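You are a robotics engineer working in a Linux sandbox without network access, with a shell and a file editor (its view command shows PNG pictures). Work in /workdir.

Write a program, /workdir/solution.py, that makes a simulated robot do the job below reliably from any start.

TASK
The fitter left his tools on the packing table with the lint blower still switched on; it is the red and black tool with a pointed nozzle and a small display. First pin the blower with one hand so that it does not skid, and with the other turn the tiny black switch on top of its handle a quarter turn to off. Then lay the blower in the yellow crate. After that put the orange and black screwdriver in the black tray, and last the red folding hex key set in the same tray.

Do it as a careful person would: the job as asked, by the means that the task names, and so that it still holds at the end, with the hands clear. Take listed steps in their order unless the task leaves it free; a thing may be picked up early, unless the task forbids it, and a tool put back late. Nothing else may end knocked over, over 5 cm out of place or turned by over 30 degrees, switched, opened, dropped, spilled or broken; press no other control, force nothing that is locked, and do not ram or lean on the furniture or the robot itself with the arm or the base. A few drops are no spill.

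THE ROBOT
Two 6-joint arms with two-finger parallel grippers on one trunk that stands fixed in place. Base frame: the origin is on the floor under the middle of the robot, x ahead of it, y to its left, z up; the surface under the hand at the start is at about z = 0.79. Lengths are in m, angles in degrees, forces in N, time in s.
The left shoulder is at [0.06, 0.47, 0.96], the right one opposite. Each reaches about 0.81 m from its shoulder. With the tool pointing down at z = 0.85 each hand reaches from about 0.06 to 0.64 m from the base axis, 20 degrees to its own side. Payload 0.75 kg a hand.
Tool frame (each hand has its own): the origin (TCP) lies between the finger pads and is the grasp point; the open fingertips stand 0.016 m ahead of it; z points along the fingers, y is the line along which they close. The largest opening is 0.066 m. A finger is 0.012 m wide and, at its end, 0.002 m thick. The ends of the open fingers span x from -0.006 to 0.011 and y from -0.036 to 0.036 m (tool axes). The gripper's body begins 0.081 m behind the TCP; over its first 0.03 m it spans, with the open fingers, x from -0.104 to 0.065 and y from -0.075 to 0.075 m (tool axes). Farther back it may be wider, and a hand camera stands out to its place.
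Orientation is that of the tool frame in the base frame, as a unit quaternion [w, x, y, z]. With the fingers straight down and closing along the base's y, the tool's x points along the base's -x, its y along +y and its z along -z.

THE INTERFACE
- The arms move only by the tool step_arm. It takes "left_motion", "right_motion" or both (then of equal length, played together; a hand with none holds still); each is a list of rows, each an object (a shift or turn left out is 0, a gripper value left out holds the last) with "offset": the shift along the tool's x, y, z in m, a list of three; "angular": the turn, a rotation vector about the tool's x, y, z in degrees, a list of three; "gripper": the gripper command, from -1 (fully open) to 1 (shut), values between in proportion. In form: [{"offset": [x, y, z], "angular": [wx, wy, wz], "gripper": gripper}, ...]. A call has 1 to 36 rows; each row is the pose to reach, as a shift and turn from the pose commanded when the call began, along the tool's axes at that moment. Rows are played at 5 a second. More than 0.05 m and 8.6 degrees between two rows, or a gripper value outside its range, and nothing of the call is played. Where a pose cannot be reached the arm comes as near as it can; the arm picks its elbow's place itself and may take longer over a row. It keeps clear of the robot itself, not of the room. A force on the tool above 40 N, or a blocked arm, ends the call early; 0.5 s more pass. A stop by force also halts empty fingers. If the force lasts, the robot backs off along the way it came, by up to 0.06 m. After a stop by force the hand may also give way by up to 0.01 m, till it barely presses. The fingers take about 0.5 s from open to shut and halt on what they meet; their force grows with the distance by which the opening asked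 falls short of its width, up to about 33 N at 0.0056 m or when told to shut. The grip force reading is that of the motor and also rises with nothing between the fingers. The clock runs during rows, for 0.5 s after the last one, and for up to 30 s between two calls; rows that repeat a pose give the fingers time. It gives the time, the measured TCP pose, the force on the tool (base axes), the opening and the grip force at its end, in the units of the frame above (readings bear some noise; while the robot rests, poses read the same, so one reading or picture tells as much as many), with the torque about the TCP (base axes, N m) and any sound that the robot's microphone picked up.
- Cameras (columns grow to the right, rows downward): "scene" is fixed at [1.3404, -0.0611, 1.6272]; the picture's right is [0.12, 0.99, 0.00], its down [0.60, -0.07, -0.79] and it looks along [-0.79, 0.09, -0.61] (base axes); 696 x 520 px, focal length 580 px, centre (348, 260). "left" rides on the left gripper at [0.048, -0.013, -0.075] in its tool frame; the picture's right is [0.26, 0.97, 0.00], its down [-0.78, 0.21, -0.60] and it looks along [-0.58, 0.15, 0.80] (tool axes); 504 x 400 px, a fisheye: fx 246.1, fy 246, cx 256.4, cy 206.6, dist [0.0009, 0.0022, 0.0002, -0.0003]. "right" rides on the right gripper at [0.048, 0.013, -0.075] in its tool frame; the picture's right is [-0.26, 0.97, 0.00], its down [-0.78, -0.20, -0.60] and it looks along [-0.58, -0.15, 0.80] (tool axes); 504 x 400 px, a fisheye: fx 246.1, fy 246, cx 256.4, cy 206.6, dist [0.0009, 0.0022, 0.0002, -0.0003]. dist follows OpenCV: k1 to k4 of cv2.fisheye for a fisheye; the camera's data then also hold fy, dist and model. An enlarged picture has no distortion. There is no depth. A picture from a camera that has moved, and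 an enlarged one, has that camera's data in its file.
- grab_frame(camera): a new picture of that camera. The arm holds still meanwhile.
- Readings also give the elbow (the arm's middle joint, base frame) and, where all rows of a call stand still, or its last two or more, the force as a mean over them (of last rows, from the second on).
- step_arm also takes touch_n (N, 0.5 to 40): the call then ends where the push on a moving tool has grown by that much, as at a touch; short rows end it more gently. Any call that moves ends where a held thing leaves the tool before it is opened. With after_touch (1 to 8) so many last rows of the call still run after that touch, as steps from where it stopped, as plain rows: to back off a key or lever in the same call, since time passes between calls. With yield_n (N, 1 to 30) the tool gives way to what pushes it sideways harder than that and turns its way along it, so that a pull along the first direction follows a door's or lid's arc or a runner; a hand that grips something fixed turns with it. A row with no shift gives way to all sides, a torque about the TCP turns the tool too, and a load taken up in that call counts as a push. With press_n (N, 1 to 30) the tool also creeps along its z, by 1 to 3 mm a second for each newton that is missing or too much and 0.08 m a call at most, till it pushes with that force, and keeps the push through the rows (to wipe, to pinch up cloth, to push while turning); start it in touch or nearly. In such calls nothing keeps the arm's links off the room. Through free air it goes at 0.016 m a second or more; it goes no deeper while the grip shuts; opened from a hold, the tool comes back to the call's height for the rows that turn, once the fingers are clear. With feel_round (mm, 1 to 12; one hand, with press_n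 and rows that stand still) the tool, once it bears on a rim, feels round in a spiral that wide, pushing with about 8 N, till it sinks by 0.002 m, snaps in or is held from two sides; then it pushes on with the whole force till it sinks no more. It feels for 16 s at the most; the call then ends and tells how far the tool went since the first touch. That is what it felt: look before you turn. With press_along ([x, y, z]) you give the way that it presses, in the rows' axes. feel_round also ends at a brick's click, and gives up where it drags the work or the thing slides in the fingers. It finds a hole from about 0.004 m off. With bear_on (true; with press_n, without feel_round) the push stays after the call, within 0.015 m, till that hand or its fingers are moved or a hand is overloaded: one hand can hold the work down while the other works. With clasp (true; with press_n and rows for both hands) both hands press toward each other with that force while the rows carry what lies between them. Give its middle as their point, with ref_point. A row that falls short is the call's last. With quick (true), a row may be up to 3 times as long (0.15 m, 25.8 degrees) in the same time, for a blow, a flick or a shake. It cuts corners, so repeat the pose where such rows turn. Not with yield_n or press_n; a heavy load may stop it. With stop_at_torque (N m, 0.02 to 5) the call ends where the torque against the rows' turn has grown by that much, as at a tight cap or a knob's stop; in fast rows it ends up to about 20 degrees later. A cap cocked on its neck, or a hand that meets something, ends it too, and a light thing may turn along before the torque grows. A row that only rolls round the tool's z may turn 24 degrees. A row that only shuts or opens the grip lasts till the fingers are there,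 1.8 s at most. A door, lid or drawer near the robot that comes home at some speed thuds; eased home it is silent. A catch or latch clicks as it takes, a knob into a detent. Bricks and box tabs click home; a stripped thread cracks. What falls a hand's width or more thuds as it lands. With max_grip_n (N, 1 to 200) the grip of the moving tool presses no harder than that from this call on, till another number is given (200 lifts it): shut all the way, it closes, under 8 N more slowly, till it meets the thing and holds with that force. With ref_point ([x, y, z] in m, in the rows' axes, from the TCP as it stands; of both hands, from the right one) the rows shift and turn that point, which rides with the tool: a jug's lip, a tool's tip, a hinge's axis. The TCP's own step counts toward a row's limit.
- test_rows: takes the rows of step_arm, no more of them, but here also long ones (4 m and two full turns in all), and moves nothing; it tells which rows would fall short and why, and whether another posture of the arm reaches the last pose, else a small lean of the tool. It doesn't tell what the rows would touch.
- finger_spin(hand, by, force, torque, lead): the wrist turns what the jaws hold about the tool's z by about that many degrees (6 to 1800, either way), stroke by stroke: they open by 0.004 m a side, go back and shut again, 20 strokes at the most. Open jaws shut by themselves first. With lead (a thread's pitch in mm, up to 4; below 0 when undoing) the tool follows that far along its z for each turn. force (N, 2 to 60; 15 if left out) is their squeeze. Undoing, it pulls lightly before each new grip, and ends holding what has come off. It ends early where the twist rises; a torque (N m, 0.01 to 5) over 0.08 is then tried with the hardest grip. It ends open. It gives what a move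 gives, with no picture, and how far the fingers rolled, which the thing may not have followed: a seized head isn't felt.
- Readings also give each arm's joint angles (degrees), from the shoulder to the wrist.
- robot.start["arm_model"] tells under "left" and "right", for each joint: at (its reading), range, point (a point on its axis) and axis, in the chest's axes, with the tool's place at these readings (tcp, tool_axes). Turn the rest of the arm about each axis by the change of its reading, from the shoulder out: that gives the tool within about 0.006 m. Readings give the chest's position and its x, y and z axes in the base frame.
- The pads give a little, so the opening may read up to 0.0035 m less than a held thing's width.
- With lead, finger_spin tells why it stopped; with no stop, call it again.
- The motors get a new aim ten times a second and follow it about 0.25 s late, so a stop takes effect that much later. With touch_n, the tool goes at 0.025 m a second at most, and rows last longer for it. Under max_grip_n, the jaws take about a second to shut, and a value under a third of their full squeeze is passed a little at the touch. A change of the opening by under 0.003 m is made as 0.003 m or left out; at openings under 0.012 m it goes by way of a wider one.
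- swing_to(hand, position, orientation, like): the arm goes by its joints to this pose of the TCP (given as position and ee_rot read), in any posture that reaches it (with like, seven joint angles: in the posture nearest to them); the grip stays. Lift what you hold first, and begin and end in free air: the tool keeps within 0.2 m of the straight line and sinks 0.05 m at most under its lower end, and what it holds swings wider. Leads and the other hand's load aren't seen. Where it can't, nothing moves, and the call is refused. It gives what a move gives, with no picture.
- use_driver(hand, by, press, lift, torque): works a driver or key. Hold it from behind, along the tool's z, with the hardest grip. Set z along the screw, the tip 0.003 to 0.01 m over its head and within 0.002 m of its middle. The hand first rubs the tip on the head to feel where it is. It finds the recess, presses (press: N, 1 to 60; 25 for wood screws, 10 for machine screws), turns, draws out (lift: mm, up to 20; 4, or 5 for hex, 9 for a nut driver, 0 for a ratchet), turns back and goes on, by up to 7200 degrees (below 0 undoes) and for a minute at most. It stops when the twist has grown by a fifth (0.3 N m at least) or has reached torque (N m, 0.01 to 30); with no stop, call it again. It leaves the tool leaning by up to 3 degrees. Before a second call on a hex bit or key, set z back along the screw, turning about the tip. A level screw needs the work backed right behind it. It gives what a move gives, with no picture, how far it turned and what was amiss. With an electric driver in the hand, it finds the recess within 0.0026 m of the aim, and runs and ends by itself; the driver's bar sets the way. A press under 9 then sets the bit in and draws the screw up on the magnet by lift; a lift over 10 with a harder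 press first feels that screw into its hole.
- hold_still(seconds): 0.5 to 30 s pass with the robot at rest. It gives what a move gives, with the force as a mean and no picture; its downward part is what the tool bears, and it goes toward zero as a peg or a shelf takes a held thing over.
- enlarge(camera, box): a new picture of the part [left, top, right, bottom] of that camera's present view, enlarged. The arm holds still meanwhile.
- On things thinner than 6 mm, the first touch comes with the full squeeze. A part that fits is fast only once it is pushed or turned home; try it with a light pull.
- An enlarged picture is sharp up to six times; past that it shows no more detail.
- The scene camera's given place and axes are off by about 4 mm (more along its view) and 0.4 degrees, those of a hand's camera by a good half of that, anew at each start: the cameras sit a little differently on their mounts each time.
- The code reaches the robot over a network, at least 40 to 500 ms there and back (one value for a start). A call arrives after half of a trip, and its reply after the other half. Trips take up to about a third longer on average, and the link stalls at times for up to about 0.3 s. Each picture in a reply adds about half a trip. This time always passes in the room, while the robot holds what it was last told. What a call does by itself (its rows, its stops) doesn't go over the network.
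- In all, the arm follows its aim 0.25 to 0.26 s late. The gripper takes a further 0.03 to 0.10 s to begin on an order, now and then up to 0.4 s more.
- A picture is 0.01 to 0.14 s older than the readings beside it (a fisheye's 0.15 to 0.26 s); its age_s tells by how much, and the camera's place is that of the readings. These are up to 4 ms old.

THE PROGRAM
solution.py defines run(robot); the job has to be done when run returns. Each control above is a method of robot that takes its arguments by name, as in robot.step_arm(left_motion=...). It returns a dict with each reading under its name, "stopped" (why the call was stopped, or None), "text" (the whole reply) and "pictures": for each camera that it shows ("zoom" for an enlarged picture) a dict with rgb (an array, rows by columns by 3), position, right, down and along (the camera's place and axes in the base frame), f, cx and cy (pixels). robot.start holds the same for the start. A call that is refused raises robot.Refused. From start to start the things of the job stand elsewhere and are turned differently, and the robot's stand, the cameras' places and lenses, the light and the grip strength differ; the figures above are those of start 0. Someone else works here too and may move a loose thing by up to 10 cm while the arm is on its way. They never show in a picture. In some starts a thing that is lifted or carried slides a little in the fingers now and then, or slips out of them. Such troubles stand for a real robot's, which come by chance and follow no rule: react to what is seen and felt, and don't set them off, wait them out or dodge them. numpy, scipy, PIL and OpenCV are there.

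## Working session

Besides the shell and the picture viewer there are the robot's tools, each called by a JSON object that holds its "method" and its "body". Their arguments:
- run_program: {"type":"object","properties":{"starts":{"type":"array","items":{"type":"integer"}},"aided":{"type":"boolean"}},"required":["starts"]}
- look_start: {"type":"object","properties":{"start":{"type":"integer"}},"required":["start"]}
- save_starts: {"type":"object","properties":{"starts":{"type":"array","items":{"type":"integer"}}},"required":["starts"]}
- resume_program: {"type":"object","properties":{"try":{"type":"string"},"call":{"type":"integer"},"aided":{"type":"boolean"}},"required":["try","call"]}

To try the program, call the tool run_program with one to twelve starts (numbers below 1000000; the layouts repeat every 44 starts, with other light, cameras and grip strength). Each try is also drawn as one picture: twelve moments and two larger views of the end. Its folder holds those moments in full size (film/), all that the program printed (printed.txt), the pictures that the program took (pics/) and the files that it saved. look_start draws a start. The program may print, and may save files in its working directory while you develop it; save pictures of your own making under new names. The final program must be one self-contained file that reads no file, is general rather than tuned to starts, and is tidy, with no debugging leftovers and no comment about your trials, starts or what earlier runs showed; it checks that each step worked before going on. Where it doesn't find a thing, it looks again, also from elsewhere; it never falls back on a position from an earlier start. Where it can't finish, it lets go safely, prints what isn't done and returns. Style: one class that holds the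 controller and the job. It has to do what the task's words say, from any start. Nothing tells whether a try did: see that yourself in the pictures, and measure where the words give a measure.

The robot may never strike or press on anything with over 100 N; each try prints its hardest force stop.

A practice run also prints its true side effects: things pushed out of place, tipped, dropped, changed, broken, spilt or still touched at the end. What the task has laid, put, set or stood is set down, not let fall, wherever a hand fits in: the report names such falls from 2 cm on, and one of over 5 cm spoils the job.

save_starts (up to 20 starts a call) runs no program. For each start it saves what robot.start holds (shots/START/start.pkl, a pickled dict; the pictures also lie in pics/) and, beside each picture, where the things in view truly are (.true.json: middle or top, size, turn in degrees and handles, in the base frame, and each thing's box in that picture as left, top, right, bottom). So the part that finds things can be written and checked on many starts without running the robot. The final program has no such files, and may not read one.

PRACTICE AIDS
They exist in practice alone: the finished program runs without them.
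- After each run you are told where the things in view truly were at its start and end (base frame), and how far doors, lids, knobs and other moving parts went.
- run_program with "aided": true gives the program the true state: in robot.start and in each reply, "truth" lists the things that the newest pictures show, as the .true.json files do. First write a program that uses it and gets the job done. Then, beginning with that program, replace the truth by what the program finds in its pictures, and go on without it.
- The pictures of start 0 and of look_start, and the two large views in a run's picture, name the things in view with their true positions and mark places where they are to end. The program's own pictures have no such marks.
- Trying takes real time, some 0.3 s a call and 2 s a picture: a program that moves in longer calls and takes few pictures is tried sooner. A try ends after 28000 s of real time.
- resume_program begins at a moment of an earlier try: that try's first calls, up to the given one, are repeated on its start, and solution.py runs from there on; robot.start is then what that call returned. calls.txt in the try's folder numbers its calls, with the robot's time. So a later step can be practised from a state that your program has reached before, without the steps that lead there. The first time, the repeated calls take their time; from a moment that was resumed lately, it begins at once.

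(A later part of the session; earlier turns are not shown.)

View /workdir/runs/011_start9/film.png

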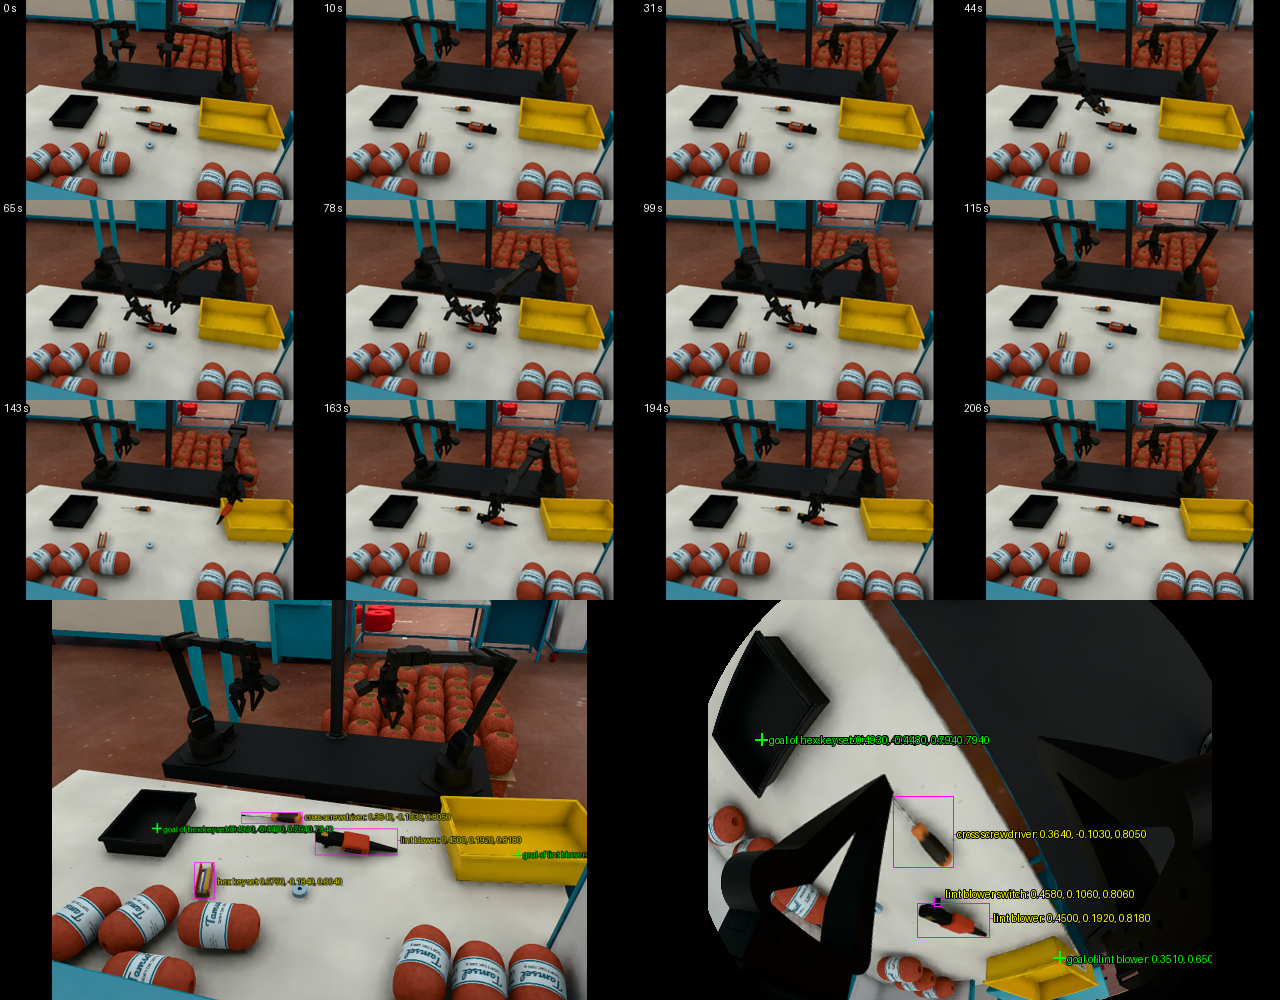

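```bash
cd /workdir && wc -l src/*.py dev/*.py && cat src/a_geometry.py src/b_things.py
```

```text
   200 src/a_geometry.py
   103 src/b_things.py
   224 src/c_sight.py
   669 src/d_job.py
    15 dev/a1.py
    11 dev/a2.py
    57 dev/ba.py
    52 dev/base.py
    10 dev/data.py
    28 dev/e1.py
    44 dev/e2.py
    23 dev/e3.py
     5 dev/ed.py
     7 dev/er.py
    14 dev/grip.py
    15 dev/kin.py
    25 dev/lag.py
     8 dev/lay.py
    38 dev/lib.py
     8 dev/mm.py
    16 dev/montage.py
    11 dev/mv.py
    35 dev/p1.py
    22 dev/reach.py
    14 dev/s1.py
    12 dev/s2.py
    26 dev/s3.py
     7 dev/s4.py
     9 dev/s5.py
    18 dev/s6.py
    24 dev/s7.py
    18 dev/s8.py
    35 dev/shapes.py
    23 dev/sum.py
    13 dev/t1.py
    15 dev/tab.py
    67 dev/tail.py
    24 dev/tips.py
    31 dev/tips2.py
   173 dev/vis.py
     9 dev/z1.py
    10 dev/z2.py
    15 dev/z3.py
    12 dev/z4.py
    16 dev/z5.py
    14 dev/z6.py
    16 dev/z7.py
     9 dev/z8.py
     9 dev/z9.py
  2259 total
"""Switch off the lint blower and lay it in the crate, then put the screwdriver and the hex keys in the tray.

Lengths are in metres and angles in degrees. A hand's pose is (x, y, z, tilt about x, tilt about y, yaw),
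all zero angles being fingers down. A thing's place is (x, y, yaw, height above the table).
"""
import itertools
from collections import Counter
from functools import partial
from types import SimpleNamespace

import cv2
import numpy as np
from scipy.spatial.transform import Rotation

TABLE = 0.79
UP = np.array([0.0, 0.0, 1.0])


# ---------------------------------------------------------------- geometry

def turn(vectors):
    """Rotation matrices for rotation vectors."""
    vectors = np.asarray(vectors, float)
    return Rotation.from_rotvec(vectors.reshape(-1, 3), degrees=True).as_matrix().reshape(vectors.shape + (3,))


def spin(angles, axis=2):
    """Rotation matrices about one of the coordinate axes."""
    return turn(np.multiply.outer(angles, np.eye(3)[axis]))


def wrap(angle, period=360.0):
    return (angle + period / 2) % period - period / 2


def ramp(value, low, high):
    return np.clip((value - low) / (high - low), 0, 1)


def length(vectors):
    return np.linalg.norm(vectors, axis=-1)


def grid(*values):
    """All combinations of the values, one to a row."""
    return np.array(list(itertools.product(*values)), float)


def block(x0, x1, y0, y1, z0, z1, radius=0):
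    """Points that span a box with rounded edges, given in millimetres."""
    ways = grid((0, 1), (0, 1), (0, 1))[1:] if radius else np.ones((1, 3))
    middle = np.array([x0 + x1, y0 + y1, z0 + z1]) / 2
    corner = np.array([x1 - x0, y1 - y0, z1 - z0]) / 2 - radius + radius * ways / length(ways)[:, None]
    return np.vstack([middle + corner * sign for sign in grid((-1, 1), (-1, 1), (-1, 1))]) / 1000


def barrel(*rings):
    """Points that span a round body along x, given as rings (x, height, radius) in millimetres."""
    a = np.linspace(0, 2 * np.pi, 12, endpoint=False)
    return np.vstack([np.c_[np.full(12, x), r * np.cos(a), z + r * np.sin(a)] for x, z, r in rings]) / 1000


def wires(corners, spacing=0.014):
    """Points along the edges of a solid whose eight corners are ordered like those of a block."""
    edges = [(corners[i], corners[i | bit]) for i in range(8) for bit in (1, 2, 4) if not i & bit]
    points = np.vstack([np.linspace(a, b, int(length(b - a) / spacing) + 2) for a, b in edges])
    return np.unique(points.round(4), axis=0)


def solid(corners, position=np.zeros(3), axes=np.eye(3)):
    """The box round some points, carried to a position and turned: its middle, axes and half sizes."""
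    low, high = corners.min(0), corners.max(0)
    return position + axes @ (low + high) / 2, axes, (high - low) / 2


def clearance(points, solids):
    """How near each set of points comes to any of the solids."""
    gap = np.full(points.shape[:-2], 1.0)
    low, high = points.reshape(-1, 3).min(0), points.reshape(-1, 3).max(0)
    for middle, axes, half in solids:
        if length(middle - np.clip(middle, low, high)) < length(half) + 0.06:
            beyond = np.abs((points - middle) @ axes) - half
            gap = np.minimum(gap, (length(np.maximum(beyond, 0)) + np.minimum(beyond.max(-1), 0)).min(-1))
    return gap


# ---------------------------------------------------------------- the arms

SHOULDER = {'left': np.array([0.06, 0.47, 0.96]), 'right': np.array([0.06, -0.47, 0.96])}
UPPER_ARM, FOREARM, HAND = 0.3059, 0.3, 0.1997
EASY_REACH, FULL_REACH = 0.572, 0.594
FINGERS_DOWN = np.diag([-1.0, 1.0, -1.0])
FLANGE = np.array([[0.0, 0.0, 1.0], [0.0, 1.0, 0.0], [-1.0, 0.0, 0.0]])
WIDEST, EMPTY, LEEWAY, FINGERTIP = 0.066, 0.004, 0.01, 0.017
PALM = [block(-28, 22, -75, 75, -118, -81), block(-104, -55, -25, 25, -140, -81),
        block(45, 65, -26, 26, -100, -75), block(-30, 30, -30, 30, -230, -118)]
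FINGER = np.array([[-22, 7, -76], [-0.5, 0, 17], [-22, 36, -76], [-0.5, 2, 17],
                   [27, 2, -76], [7.5, 0, 17], [27, 37, -76], [7.5, 2, 17]]) / 1000
PALM_POINTS = np.vstack([wires(corners) for corners in PALM])


def fingers(opening):
    return [(FINGER + [0, opening / 2, 0]) * [1, side, 1] for side in (-1, 1)]


def finger_points(opening):
    return np.vstack([wires(corners) for corners in fingers(opening)])


def attitude(poses):
    """The tool's axes at these poses."""
    return turn(poses[..., 3:] * [1, 1, 0]) @ spin(poses[..., 5]) @ FINGERS_DOWN


def pointing(poses):
    """The direction of the fingers at these poses."""
    tilt = np.radians(poses[..., 3:5])
    sine = np.sinc(length(tilt) / np.pi)
    return np.stack([-sine * tilt[..., 1], sine * tilt[..., 0], -np.cos(length(tilt))], -1)


def leaning(angle, towards):
    """The change of pose that points the fingers by an angle towards a compass direction."""
    angle, towards = np.broadcast_arrays(angle, np.radians(towards))
    zero = np.zeros(angle.shape)
    return np.stack([zero, zero, zero, angle * np.sin(towards), -angle * np.cos(towards), zero], -1)


def shifted(poses, offset):
    return np.concatenate([poses[..., :3] + offset, poses[..., 3:]], -1)


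def carried(points, poses):
    """Where points given in the tool's frame lie at each of the poses."""
    return poses[..., None, :3] + points @ np.swapaxes(attitude(poses), -1, -2)


def bearing(hand, poses):
    return np.degrees(np.arctan2(poses[..., 1] - SHOULDER[hand][1], poses[..., 0] - SHOULDER[hand][0]))


def unwound(hand, poses):
    """The same poses with the yaw that the wrist reaches without passing its stop."""
    poses = np.array(poses, float)
    poses[..., 5] = bearing(hand, poses) + wrap(poses[..., 5] - bearing(hand, poses))
    return poses


def as_pose(hand, position, axes):
    across = np.cross(-UP, axes[:, 2])
    tilt = across / max(length(across), 1e-9) * np.degrees(np.arctan2(length(across), -axes[2, 2]))
    level = turn(tilt).T @ axes @ FINGERS_DOWN
    return unwound(hand, np.r_[position, tilt[:2], np.degrees(np.arctan2(level[1, 0], level[0, 0]))])


def arm_joints(hand, poses):
    """Swivel, shoulder and elbow angles, and the wrist's distance from the shoulder."""
    wrist = poses[..., :3] - HAND * pointing(poses) - SHOULDER[hand]
    span = length(wrist)
    elbow = np.arccos(np.clip((span ** 2 - UPPER_ARM ** 2 - FOREARM ** 2) / (2 * UPPER_ARM * FOREARM), -1, 1))
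    shoulder = -np.arcsin(wrist[..., 2] / span) - np.arctan2(FOREARM * np.sin(elbow),
                                                             UPPER_ARM + FOREARM * np.cos(elbow))
    return np.degrees(np.stack([np.arctan2(wrist[..., 1], wrist[..., 0]), shoulder, elbow], -1)), span


def joints(hand, poses):
    """All six joint angles."""
    arm = arm_joints(hand, poses)[0]
    forearm = spin(arm[..., 0]) @ spin(arm[..., 1] + arm[..., 2], 1)
    wrist = np.swapaxes(forearm, -1, -2) @ attitude(poses) @ FLANGE.T
    angles = np.stack([np.arctan2(wrist[..., 1, 0], -wrist[..., 2, 0]), np.arccos(np.clip(wrist[..., 0, 0], -1, 1)),
                       np.arctan2(wrist[..., 0, 1], wrist[..., 0, 2])], -1)
    return np.concatenate([arm, np.degrees(angles)], -1)


def tool_at(hand, q):
    """The tool's position and axes for six joint angles."""
    upper = spin(q[0]) @ spin(q[1], 1)
    forearm = upper @ spin(q[2], 1)
    axes = forearm @ spin(q[3], 0) @ spin(q[4], 1) @ spin(q[5], 0) @ FLANGE
    return SHOULDER[hand] + UPPER_ARM * upper[:, 0] + FOREARM * forearm[:, 0] + HAND * axes[:, 2], axes


def within_reach(hand, poses, reach):
    """The poses, leant along the arm as little as brings them into its range, and that lean (inf if none does)."""
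    leans = np.array(sorted(np.arange(-24, 45.0), key=abs))
    trials = poses[..., None, :] + leaning(leans, bearing(hand, poses)[..., None])
    arm, span = arm_joints(hand, trials)
    fits = (span < reach) & (arm[..., 1] > -97)
    lean = leans[fits.argmax(-1)]
    return poses + leaning(lean, bearing(hand, poses)), np.where(fits.any(-1), np.abs(lean), np.inf)


def joint_lag(poses, hand):
    """How far each joint rests behind its command after turning backward (first row) or forward (second)."""
    radius = length(poses[:2] - SHOULDER[hand][:2])
    return np.array([[-0.15, 0.4 - 4.85 * radius, -0.4, -0.1, -0.5, -0.2],
                     [0.15, 1.35 - 2.1 * radius, 0.6, 0.3, 0.2, 0.2]])


# ---------------------------------------------------------------- the things

DARK, RED, ORANGE, YELLOW, PALE, SEEN = range(6)
ANY = -1
SWITCH_X, SWITCH_TOP, SWITCH_GRIP = -0.0825, 0.06, 0.063
ON, OFF, MARK_RADIUS = 45, 135, 0.0055
PIN_POINT = np.array([0.012, 0.0, 0.036])
BINS = ('crate', 'tray')
FLOOR = 0.004


def tool_shape(parts, bulk, grip, slack, width):
    """A tool: its looks as (colour, points, layer), the blocks it fills, and where and how wide it is gripped."""
    return SimpleNamespace(parts=parts, bulk=bulk, grip=grip, slack=slack, width=width, period=360, grain=0.0035,
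                           points=np.vstack([wires(corners) for corners in bulk]))


def bin_shape(colour, x, y, height, grain):
    """An open box with a rim, by its half sizes and height in millimetres."""
    parts = [(colour, block(-x, x, -y, y, height - 9.5, height), 1),
             (colour, block(8 - x, x - 8, 8 - y, y - 8, 0, height - 9.5), 0)]
    walls = [block(-x, x, y - 15, y, 0, height), block(-x, x, -y, 15 - y, 0, height),
             block(x - 15, x, -y, y, 0, height), block(-x, 15 - x, -y, y, 0, height)]
    return SimpleNamespace(parts=parts, bulk=walls, period=180, grain=grain, inside=np.array([x - 15, y - 15]) / 1000,
                           height=height / 1000)


SHAPES = {
    'crate': bin_shape(YELLOW, 208, 138, 100, 0.009),
    'tray': bin_shape(DARK, 132.5, 97.5, 60, 0.006),
    'blower': tool_shape(
        [(RED, block(-44.5, 38.5, -28, 28, 0, 34, 9), 0), (DARK, block(-122.5, -39.5, -19, 19, 0, 30, 7), 0),
         (DARK, barrel((38.5, 17, 14), (122, 17, 5.5)), 0), (ANY, block(-28, 22, 24, 31, 8, 24), 0),
         (DARK, block(-28, 23, -14, 14, 34, 36), 1), (ANY, block(-25, 19.5, -10.4, 10.4, 36, 36.1), 2),
         (ANY, block(-90, -75, -7.5, 7.5, 30, 60), 1)],
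        [block(-44.5, 38.5, -28, 28, 0, 36), block(-122.5, -44.5, -19, 19, 0, 30), block(38.5, 122, -10, 10, 5, 29),
         block(-90, -75, -8, 8, 30, 60)], grip=(-0.06, 0.024), slack=(0,), width=0.038),
    'screwdriver': tool_shape(
        [(ORANGE, barrel((-102, 17.5, 8), (-97, 17, 15.5), (-88, 16.5, 17)), 0),
         (ANY, barrel((-88, 16.5, 17), (-74, 16, 17)), 0),
         (DARK, barrel((-74, 16, 17), (-38, 13.5, 16), (-32, 13, 14.5)), 0),
         (ANY, barrel((-32, 13, 14.5), (-22, 12.5, 13)), 0),
         (ORANGE, barrel((-22, 12.5, 13), (-3, 11.5, 13), (1, 11, 4.5)), 0),
         (PALE, barrel((3, 11, 2.8), (84, 6, 2.8)), 0), (DARK, barrel((88, 6, 2.5), (99, 5, 2.5), (102, 5, 1)), 0)],
        [block(-102, 0, -17, 17, 0, 32), block(0, 102, -3, 3, 2, 14)], grip=(-0.055, 0.021), slack=(0,),
        width=0.032),
    'hex key set': tool_shape(
        [(RED, block(-52.3, 52.3, 14.6, 18, 0, 28, 1.4), 0), (RED, block(-52.3, 52.3, -18, -14.6, 0, 28, 1.4), 0),
         (ANY, block(-48, 48, -14.6, 14.6, 4, 25), 0), (YELLOW, block(-44, 34, -12.5, -4.5, 22, 26, 2), 1)],
        [block(-52.5, 52.5, -18, 18, 0, 28)], grip=(0.0, 0.022), slack=(0, -0.02, 0.02), width=0.036),
}


def against(shape, background):
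    """A shape whose parts in the colour of the background count for nothing."""
    parts = [(ANY if colour == background else colour, points, layer) for colour, points, layer in shape.parts]
    return SimpleNamespace(**{**vars(shape), 'parts': parts})


def pose_on(places, relative):
    """The hand's poses for poses given in a thing's own frame."""
    axes = spin(places[..., 2])
    origin = np.stack([places[..., 0], places[..., 1], TABLE + places[..., 3]], -1)
    position = origin + (axes @ relative[..., :3, None])[..., 0]
    tilt = (axes[..., :2, :2] @ relative[..., 3:5, None])[..., 0]
    return np.concatenate([position, tilt, (places[..., 2] + relative[..., 5])[..., None]], -1)


def hold_on(place, pose):
    """The hand's pose in a thing's frame after the fingers have shut on it, which squares and centres the thing."""
    axes = attitude(pose)
    along, _, height = (pose[:3] - posed(np.zeros((1, 3)), place)[0]) @ spin(place[2])
    yaw = 180.0 * (abs(wrap(pose[5] - place[2])) > 90)
    return np.r_[along, 0, height, 0, 0, yaw] + leaning(np.degrees(np.arctan2(-axes[2, 0], -axes[2, 2])), yaw)


def place_under(pose, hold):
    """The place on the table straight beneath a held thing."""
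    axes = attitude(pose) @ attitude(hold).T
    return np.r_[(pose[:3] - axes @ hold[:3])[:2], np.degrees(np.arctan2(axes[1, 0], axes[0, 0])), 0]


def in_hand(points, hold):
    """A held thing's points in the tool's frame."""
    return (points - hold[:3]) @ attitude(hold)


def bulk_of(name, place):
    return [solid(corners, posed(np.zeros((1, 3)), place)[0], spin(place[2])) for corners in SHAPES[name].bulk]


def bulk_of_hand(pose, opening):
    return [solid(corners, pose[:3], attitude(pose)) for corners in PALM + fingers(opening)]


def posed(points, place, pivot=None):
    """Where a thing's points lie. Two more values in its place tilt them about a pivot, as a tilted hand sees them."""
    place = np.asarray(place, float)
    origin = np.stack([place[..., 0], place[..., 1], TABLE + place[..., 3]], -1)
    points = origin[..., None, :] + points @ np.swapaxes(spin(place[..., 2]), -1, -2)
    return points if pivot is None else pivot + (points - pivot) @ turn([place[4], place[5], 0]).T
```

```bash
cd /workdir && cat src/c_sight.py
```

```text
# ---------------------------------------------------------------- sight

def colour_maps(rgb):
    """For each pixel, how much it is of each colour, with the brightest grey taken for white."""
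    rgb = cv2.GaussianBlur(rgb.astype(np.float32), (0, 0), 0.5)
    least = rgb.min(2)
    white = np.median(rgb[least >= (np.percentile(least, [88, 99]) * [1, 0.8]).max()], axis=0)
    hue, saturation, value = cv2.split(cv2.cvtColor(rgb / np.maximum(white, 1), cv2.COLOR_RGB2HSV))
    hue = wrap(hue)
    vivid = ramp(saturation, 0.15, 0.42) * ramp(saturation * value, 0.07, 0.18)
    return np.dstack([ramp(value, 0.55, 0.2) * (1 - vivid),
                      vivid * ramp(hue, -35, -25) * ramp(hue, 29, 21),
                      vivid * ramp(hue, 14, 19) * ramp(hue, 40, 34),
                      vivid * ramp(hue, 34, 40) * ramp(hue, 75, 65),
                      ramp(value, 0.2, 0.55) * (1 - vivid),
                      np.ones_like(hue)]).astype(np.float32)


def make_view(picture, pivot=None):
    """A picture with its camera. A hand's camera is tilted somewhat about the pivot, its tool point."""
    view = SimpleNamespace(
        position=np.array(picture['position']), pivot=pivot,
        axes=np.array([picture['right'], picture['down'], picture['along']]),
        focal=np.array([picture['f'], picture.get('fy', picture['f'])]),
        centre=np.array([picture['cx'], picture['cy']]) - 0.5,
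        lens=np.r_[picture['dist'][::-1], 1.0] if picture.get('model') == 'fisheye' else None,
        rgb=picture['rgb'], maps=colour_maps(picture['rgb']))
    if view.lens is not None:
        rows, columns = np.indices(view.maps.shape[:2])
        view.maps[np.hypot(columns - view.centre[0], rows - view.centre[1]) > 1.08 * view.focal[0]] = 0
    return view


def project(view, points):
    x, y, z = np.moveaxis((points - view.position) @ view.axes.T, -1, 0)
    if view.lens is None:
        scale = 1 / np.maximum(z, 1e-3)
    else:
        off = np.maximum(np.hypot(x, y), 1e-9)
        angle = np.arctan2(off, z)
        scale = angle * np.polyval(view.lens, angle ** 2) / off
    return np.stack([x * scale, y * scale], -1) * view.focal + view.centre


def hide(view, points, margin):
    """Marks what lies behind a convex body as not seen."""
    points = points[(points - view.position) @ view.axes[2] > 0]
    if len(points) > 2:
        hull = cv2.convexHull(project(view, points).astype(np.int32))
        hidden = cv2.fillConvexPoly(np.zeros(view.maps.shape[:2], np.uint8), hull, 1)
        view.maps[cv2.dilate(hidden, np.ones((2 * margin + 1,) * 2, np.uint8)) > 0] = 0


def sample(image, pixels):
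    return np.dstack([cv2.remap(np.ascontiguousarray(image[..., k:k + 3]), pixels.astype(np.float32), None,
                                cv2.INTER_LINEAR) for k in range(0, image.shape[2], 3)])


def plan_view(view, middle, radius, step, height):
    """The colours of a square of a level plane, as if seen from straight above."""
    ticks = step * np.arange(-int(radius / step), int(radius / step) + 1)
    x, y = np.meshgrid(middle[0] + ticks, middle[1] + ticks)
    pixels = project(view, np.dstack([x, y, np.full_like(x, height)]))
    return SimpleNamespace(maps=sample(view.maps, pixels), low=np.array([x[0, 0], y[0, 0]]), step=step,
                           height=height, eye=view.position, pivot=view.pivot)


def flatten(plan, points):
    """Where points show in a plan view."""
    rays = points - plan.eye
    flat = plan.eye[:2] + rays[..., :2] * (plan.height - plan.eye[2]) / np.minimum(rays[..., 2:], -0.01)
    return (flat - plan.low) / plan.step


def paint(plan, parts, place, pivot=None):
    """Which part shows at each pixel of a plan view, and each part's outline as indices into its points."""
    labels = np.full(plan.maps.shape[:2], -1, np.int16)
    placed = np.split(posed(np.vstack([part[1] for part in parts]), place, pivot),
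                      np.cumsum([len(part[1]) for part in parts]))
    hulls = {}
    for i in sorted(range(len(parts)), key=lambda k: (parts[k][2], -length(placed[k].mean(0) - plan.eye))):
        flat = flatten(plan, placed[i])
        hull = cv2.convexHull(flat.astype(np.float32), returnPoints=False).ravel()
        cv2.fillConvexPoly(labels, np.round(flat[hull] * 16).astype(np.int32), i, shift=4)
        hulls[i] = hull, flat[hull]
    return labels, hulls


def outline(plan, parts, place):
    """Points of a thing at which one colour should end in a plan view, with their normals and that colour."""
    labels, hulls = paint(plan, parts, place, plan.pivot)
    points, normals, owners = [], [], []
    for i, (hull, flat) in hulls.items():
        edges = np.roll(flat, -1, 0) - flat
        sizes = length(edges) + 1e-9
        ends = np.cumsum(sizes)
        at = np.arange(0, ends[-1], max(3, ends[-1] / 400))
        k = np.searchsorted(ends, at)
        share = ((ends[k] - at) / sizes[k])[:, None]
        points.append(parts[i][1][hull[k]] * share + parts[i][1][np.roll(hull, -1)[k]] * (1 - share))
        normals.append(edges[k, ::-1] * [1, -1] / sizes[k, None])
        owners.append(np.full(len(at), i))
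    points, normals, owners = np.vstack(points), np.vstack(normals), np.concatenate(owners)
    flat = flatten(plan, posed(points, place, plan.pivot))
    colours = np.array([part[0] for part in parts] + [SEEN])
    inner, outer = (labels[tuple(np.clip(np.round(flat + d * normals), 0, len(labels) - 1).astype(int).T[::-1])]
                    for d in (-1.5, 2.0))
    layers = np.array([part[2] for part in parts] + [-1])
    vague = (colours[owners] == ANY) | (colours[outer] == ANY) & (layers[outer] >= layers[owners])
    keep = (inner == owners) & (colours[outer] != colours[owners]) & ~vague
    return points[keep], flat[keep], normals[keep], colours[owners[keep]]


def edge_offsets(plan, flat, normals, colours, span):
    """How far along each normal its colour really ends, how sharply, and whether that spot is in sight."""
    steps = np.arange(-span - 3, span + 4)
    profile = sample(plan.maps, flat[:, None] + steps[None, :, None] * normals[:, None])
    seen, each = profile[..., SEEN] > 0.99, np.arange(len(flat))
    windows = np.lib.stride_tricks.sliding_window_view
    fall = windows(profile[each, :, colours], 7, 1) @ np.array([1, 1, 1, 0, -1, -1, -1]) / 3
    fall, steps = fall * windows(seen, 7, 1).all(2), steps[3:-3]
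    best = np.argmax(fall * (1 - 0.4 * np.abs(steps) / span), 1)
    peak = np.maximum(fall - 0.6 * fall[each, best, None], 0) * (np.abs(steps - steps[best, None]) <= 2)
    return peak @ steps / (peak.sum(1) + 1e-9), fall[each, best], seen[:, span:span + 7].all(1)


def extent(shape):
    points = np.vstack([part[1] for part in shape.parts])
    return length(points[:, :2]).max(), points[:, 2].max()


def fit(view, shape, place):
    """Draws a thing's outline onto the edges in a view, starting from a guess.

    Gives its place, the camera's tilt, the share of the visible outline that matches and the share that is visible.
    """
    radius, top = extent(shape)
    finest = max(0.0006, 0.8 * length(posed(np.zeros((1, 3)), place)[0] - view.position) / view.focal[0], radius / 170)
    state = prior = np.r_[place[:4], 0, 0]
    stiffness = 1 / np.array([0.015, 0.015, 15, 0.012 if view.pivot is None else 0.005, 3, 3]) ** 2
    nudges = np.diag([1e-4, 1e-4, 0.05, 1e-4, 0.05, 0.05])
    for step, spans in ((max(finest, 0.0016, radius / 80), (12, 8, 5)), (finest, (7, 5, 4, 3, 3))):
        plan = plan_view(view, state, radius + top + 0.03, step, TABLE + place[3] + top / 2)
        for span in spans:
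            points, flat, normals, colours = outline(plan, shape.parts, state)
            if len(points) < 15:
                return SimpleNamespace(place=state[:4], tilt=state[4:], match=0.0, visible=0.0)
            offsets, strength, seen = edge_offsets(plan, flat, normals, colours, span)
            slopes = np.stack([((flatten(plan, posed(points, state + d, view.pivot)) - flat) * normals).sum(1) / d.sum()
                               for d in nudges], 1)
            change, trust = np.zeros(6), 200 / len(points) * max(1, (step / 0.001) ** 2)
            for _ in range(4):
                weights = trust * ramp(strength, 0.15, 0.5) / (span ** 2 + ((offsets - slopes @ change) / 0.3) ** 2)
                change = np.linalg.solve((slopes.T * weights) @ slopes + np.diag(stiffness),
                                         (slopes.T * weights) @ offsets + stiffness * (prior - state))
            state = state + change
    good = seen * ramp(strength, 0.15, 0.4) * ramp(np.abs(offsets - slopes @ change), 3, 1.5)
    worst = min((good[colours == c].sum() + 1) / (seen[colours == c].sum() + 1) for c in set(colours))
    return SimpleNamespace(place=state[:4], tilt=state[4:], match=(good.sum() / max(seen.sum(), 1) + worst) / 2,
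                           visible=seen.mean())


def fit_held(view, shape, pose, hold):
    """Draws a held thing's outline onto the edges in its hand's view. Gives the hold that this shows, and its match."""
    level = shifted(hold, TABLE * UP)
    back = attitude(level) @ attitude(pose).T
    carried_back = {'position': level[:3] + back @ (view.position - pose[:3]), 'axes': view.axes @ back.T}
    found = fit(SimpleNamespace(**{**vars(view), **carried_back, 'pivot': level[:3]}), shape, np.zeros(4))
    return SimpleNamespace(hold=hold_on(found.place, level - np.r_[0, 0, 0, found.tilt, 0]),
                           match=found.match * (found.visible > 0.2))


def find_mark(view, place, tilt):
    """The white mark on the switch: its direction on the blower, the switch's middle as it implies, and its contrast."""
    steps = 0.0002 * np.arange(-80, 81)
    x, y = np.meshgrid(steps, steps)
    points = np.dstack([SWITCH_X + x, y, np.full_like(x, SWITCH_TOP)]).reshape(-1, 3)
    pixels = project(view, posed(points, np.r_[place, tilt], view.pivot)).reshape(x.shape + (2,))
    light = np.sqrt(sample(view.rgb, pixels).min(2).astype(np.float32) / 255)
    x, y = x[55:-55, 55:-55], y[55:-55, 55:-55]
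    best = (-1.0, 0, None)
    for angle in range(0, 360, 5):
        way = spin(angle)[:2, :2]
        along, across = np.moveaxis(np.dstack([x, y]) @ way * 1000, -1, 0)
        patches = [(np.abs(along - a) < da) & (np.abs(across - b) < db)
                   for a, da, b, db in ((0, 1.9, 0, 0.5), (0, 1.9, 1.7, 0.5), (0, 1.9, -1.7, 0.5), (-3.8, 0.8, 0, 1.5))]
        mark, *beside = [cv2.filter2D(light, -1, np.float32(patch) / patch.sum()) for patch in patches]
        middle_x, middle_y = steps - MARK_RADIUS * way[0, 0], steps - MARK_RADIUS * way[1, 0]
        contrast = (mark - np.max(beside, 0)) * (np.hypot(middle_x, middle_y[:, None]) < 0.005)
        _, score, _, (column, row) = cv2.minMaxLoc(contrast)
        best = max(best, (score, angle, (middle_x[column], middle_y[row])))
    return SimpleNamespace(contrast=best[0], angle=best[1], offset=np.array(best[2]))


def search(view, shape, low, high, count=5):
    """The likeliest places of a thing within a rectangle of the table, by matching its picture at all yaws."""
    radius, top = extent(shape)
    colours = np.array([part[0] for part in shape.parts] + [SEEN])
    own = [colour for colour in (DARK, RED, ORANGE, YELLOW) if colour in colours]
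    tile, radius = max(0.3 * (view.position[2] - TABLE), 0.08), radius + 0.6 * top + 5 * shape.grain
    peaks = []
    for middle in grid(*(np.arange(a + tile / 2, b + tile / 2, tile) for a, b in zip(low, high))):
        window, plan = (plan_view(view, middle, r, shape.grain, TABLE + top / 2) for r in (radius, radius + tile / 2))
        if plan.maps[..., colours[0]].sum() < 20:
            continue
        for yaw in range(0, shape.period, 10):
            painted = colours[paint(window, shape.parts, np.r_[middle, yaw, 0])[0]]
            score = 0
            for colour in own:
                mask, known = np.float32(painted == colour), np.float32((painted != ANY) | (colour != colours[0]))
                blurred = cv2.GaussianBlur(np.dstack([mask, known]), (0, 0), 3)
                kernel = (mask - blurred[..., 0] / (blurred[..., 1] + 1e-6)) * known
                match = cv2.matchTemplate(np.ascontiguousarray(plan.maps[..., colour]), kernel, cv2.TM_CCORR)
                score = score + np.minimum(match / ((kernel * mask).sum() + 1e-6), 1) / len(own)
            _, best, _, at = cv2.minMaxLoc(score)
            peaks.append((best, *(middle + plan.low - window.low + shape.grain * np.array(at)), yaw))
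    places = []
    for _, x, y, yaw in sorted(peaks, reverse=True):
        apart = all(np.hypot(x - p[0], y - p[1]) > 0.03 or abs(wrap(yaw - p[2], shape.period)) > 25 for p in places)
        if apart and len(places) < count and low[0] <= x <= high[0] and low[1] <= y <= high[1]:
            places.append(np.array([x, y, yaw, 0.0]))
    return places
```

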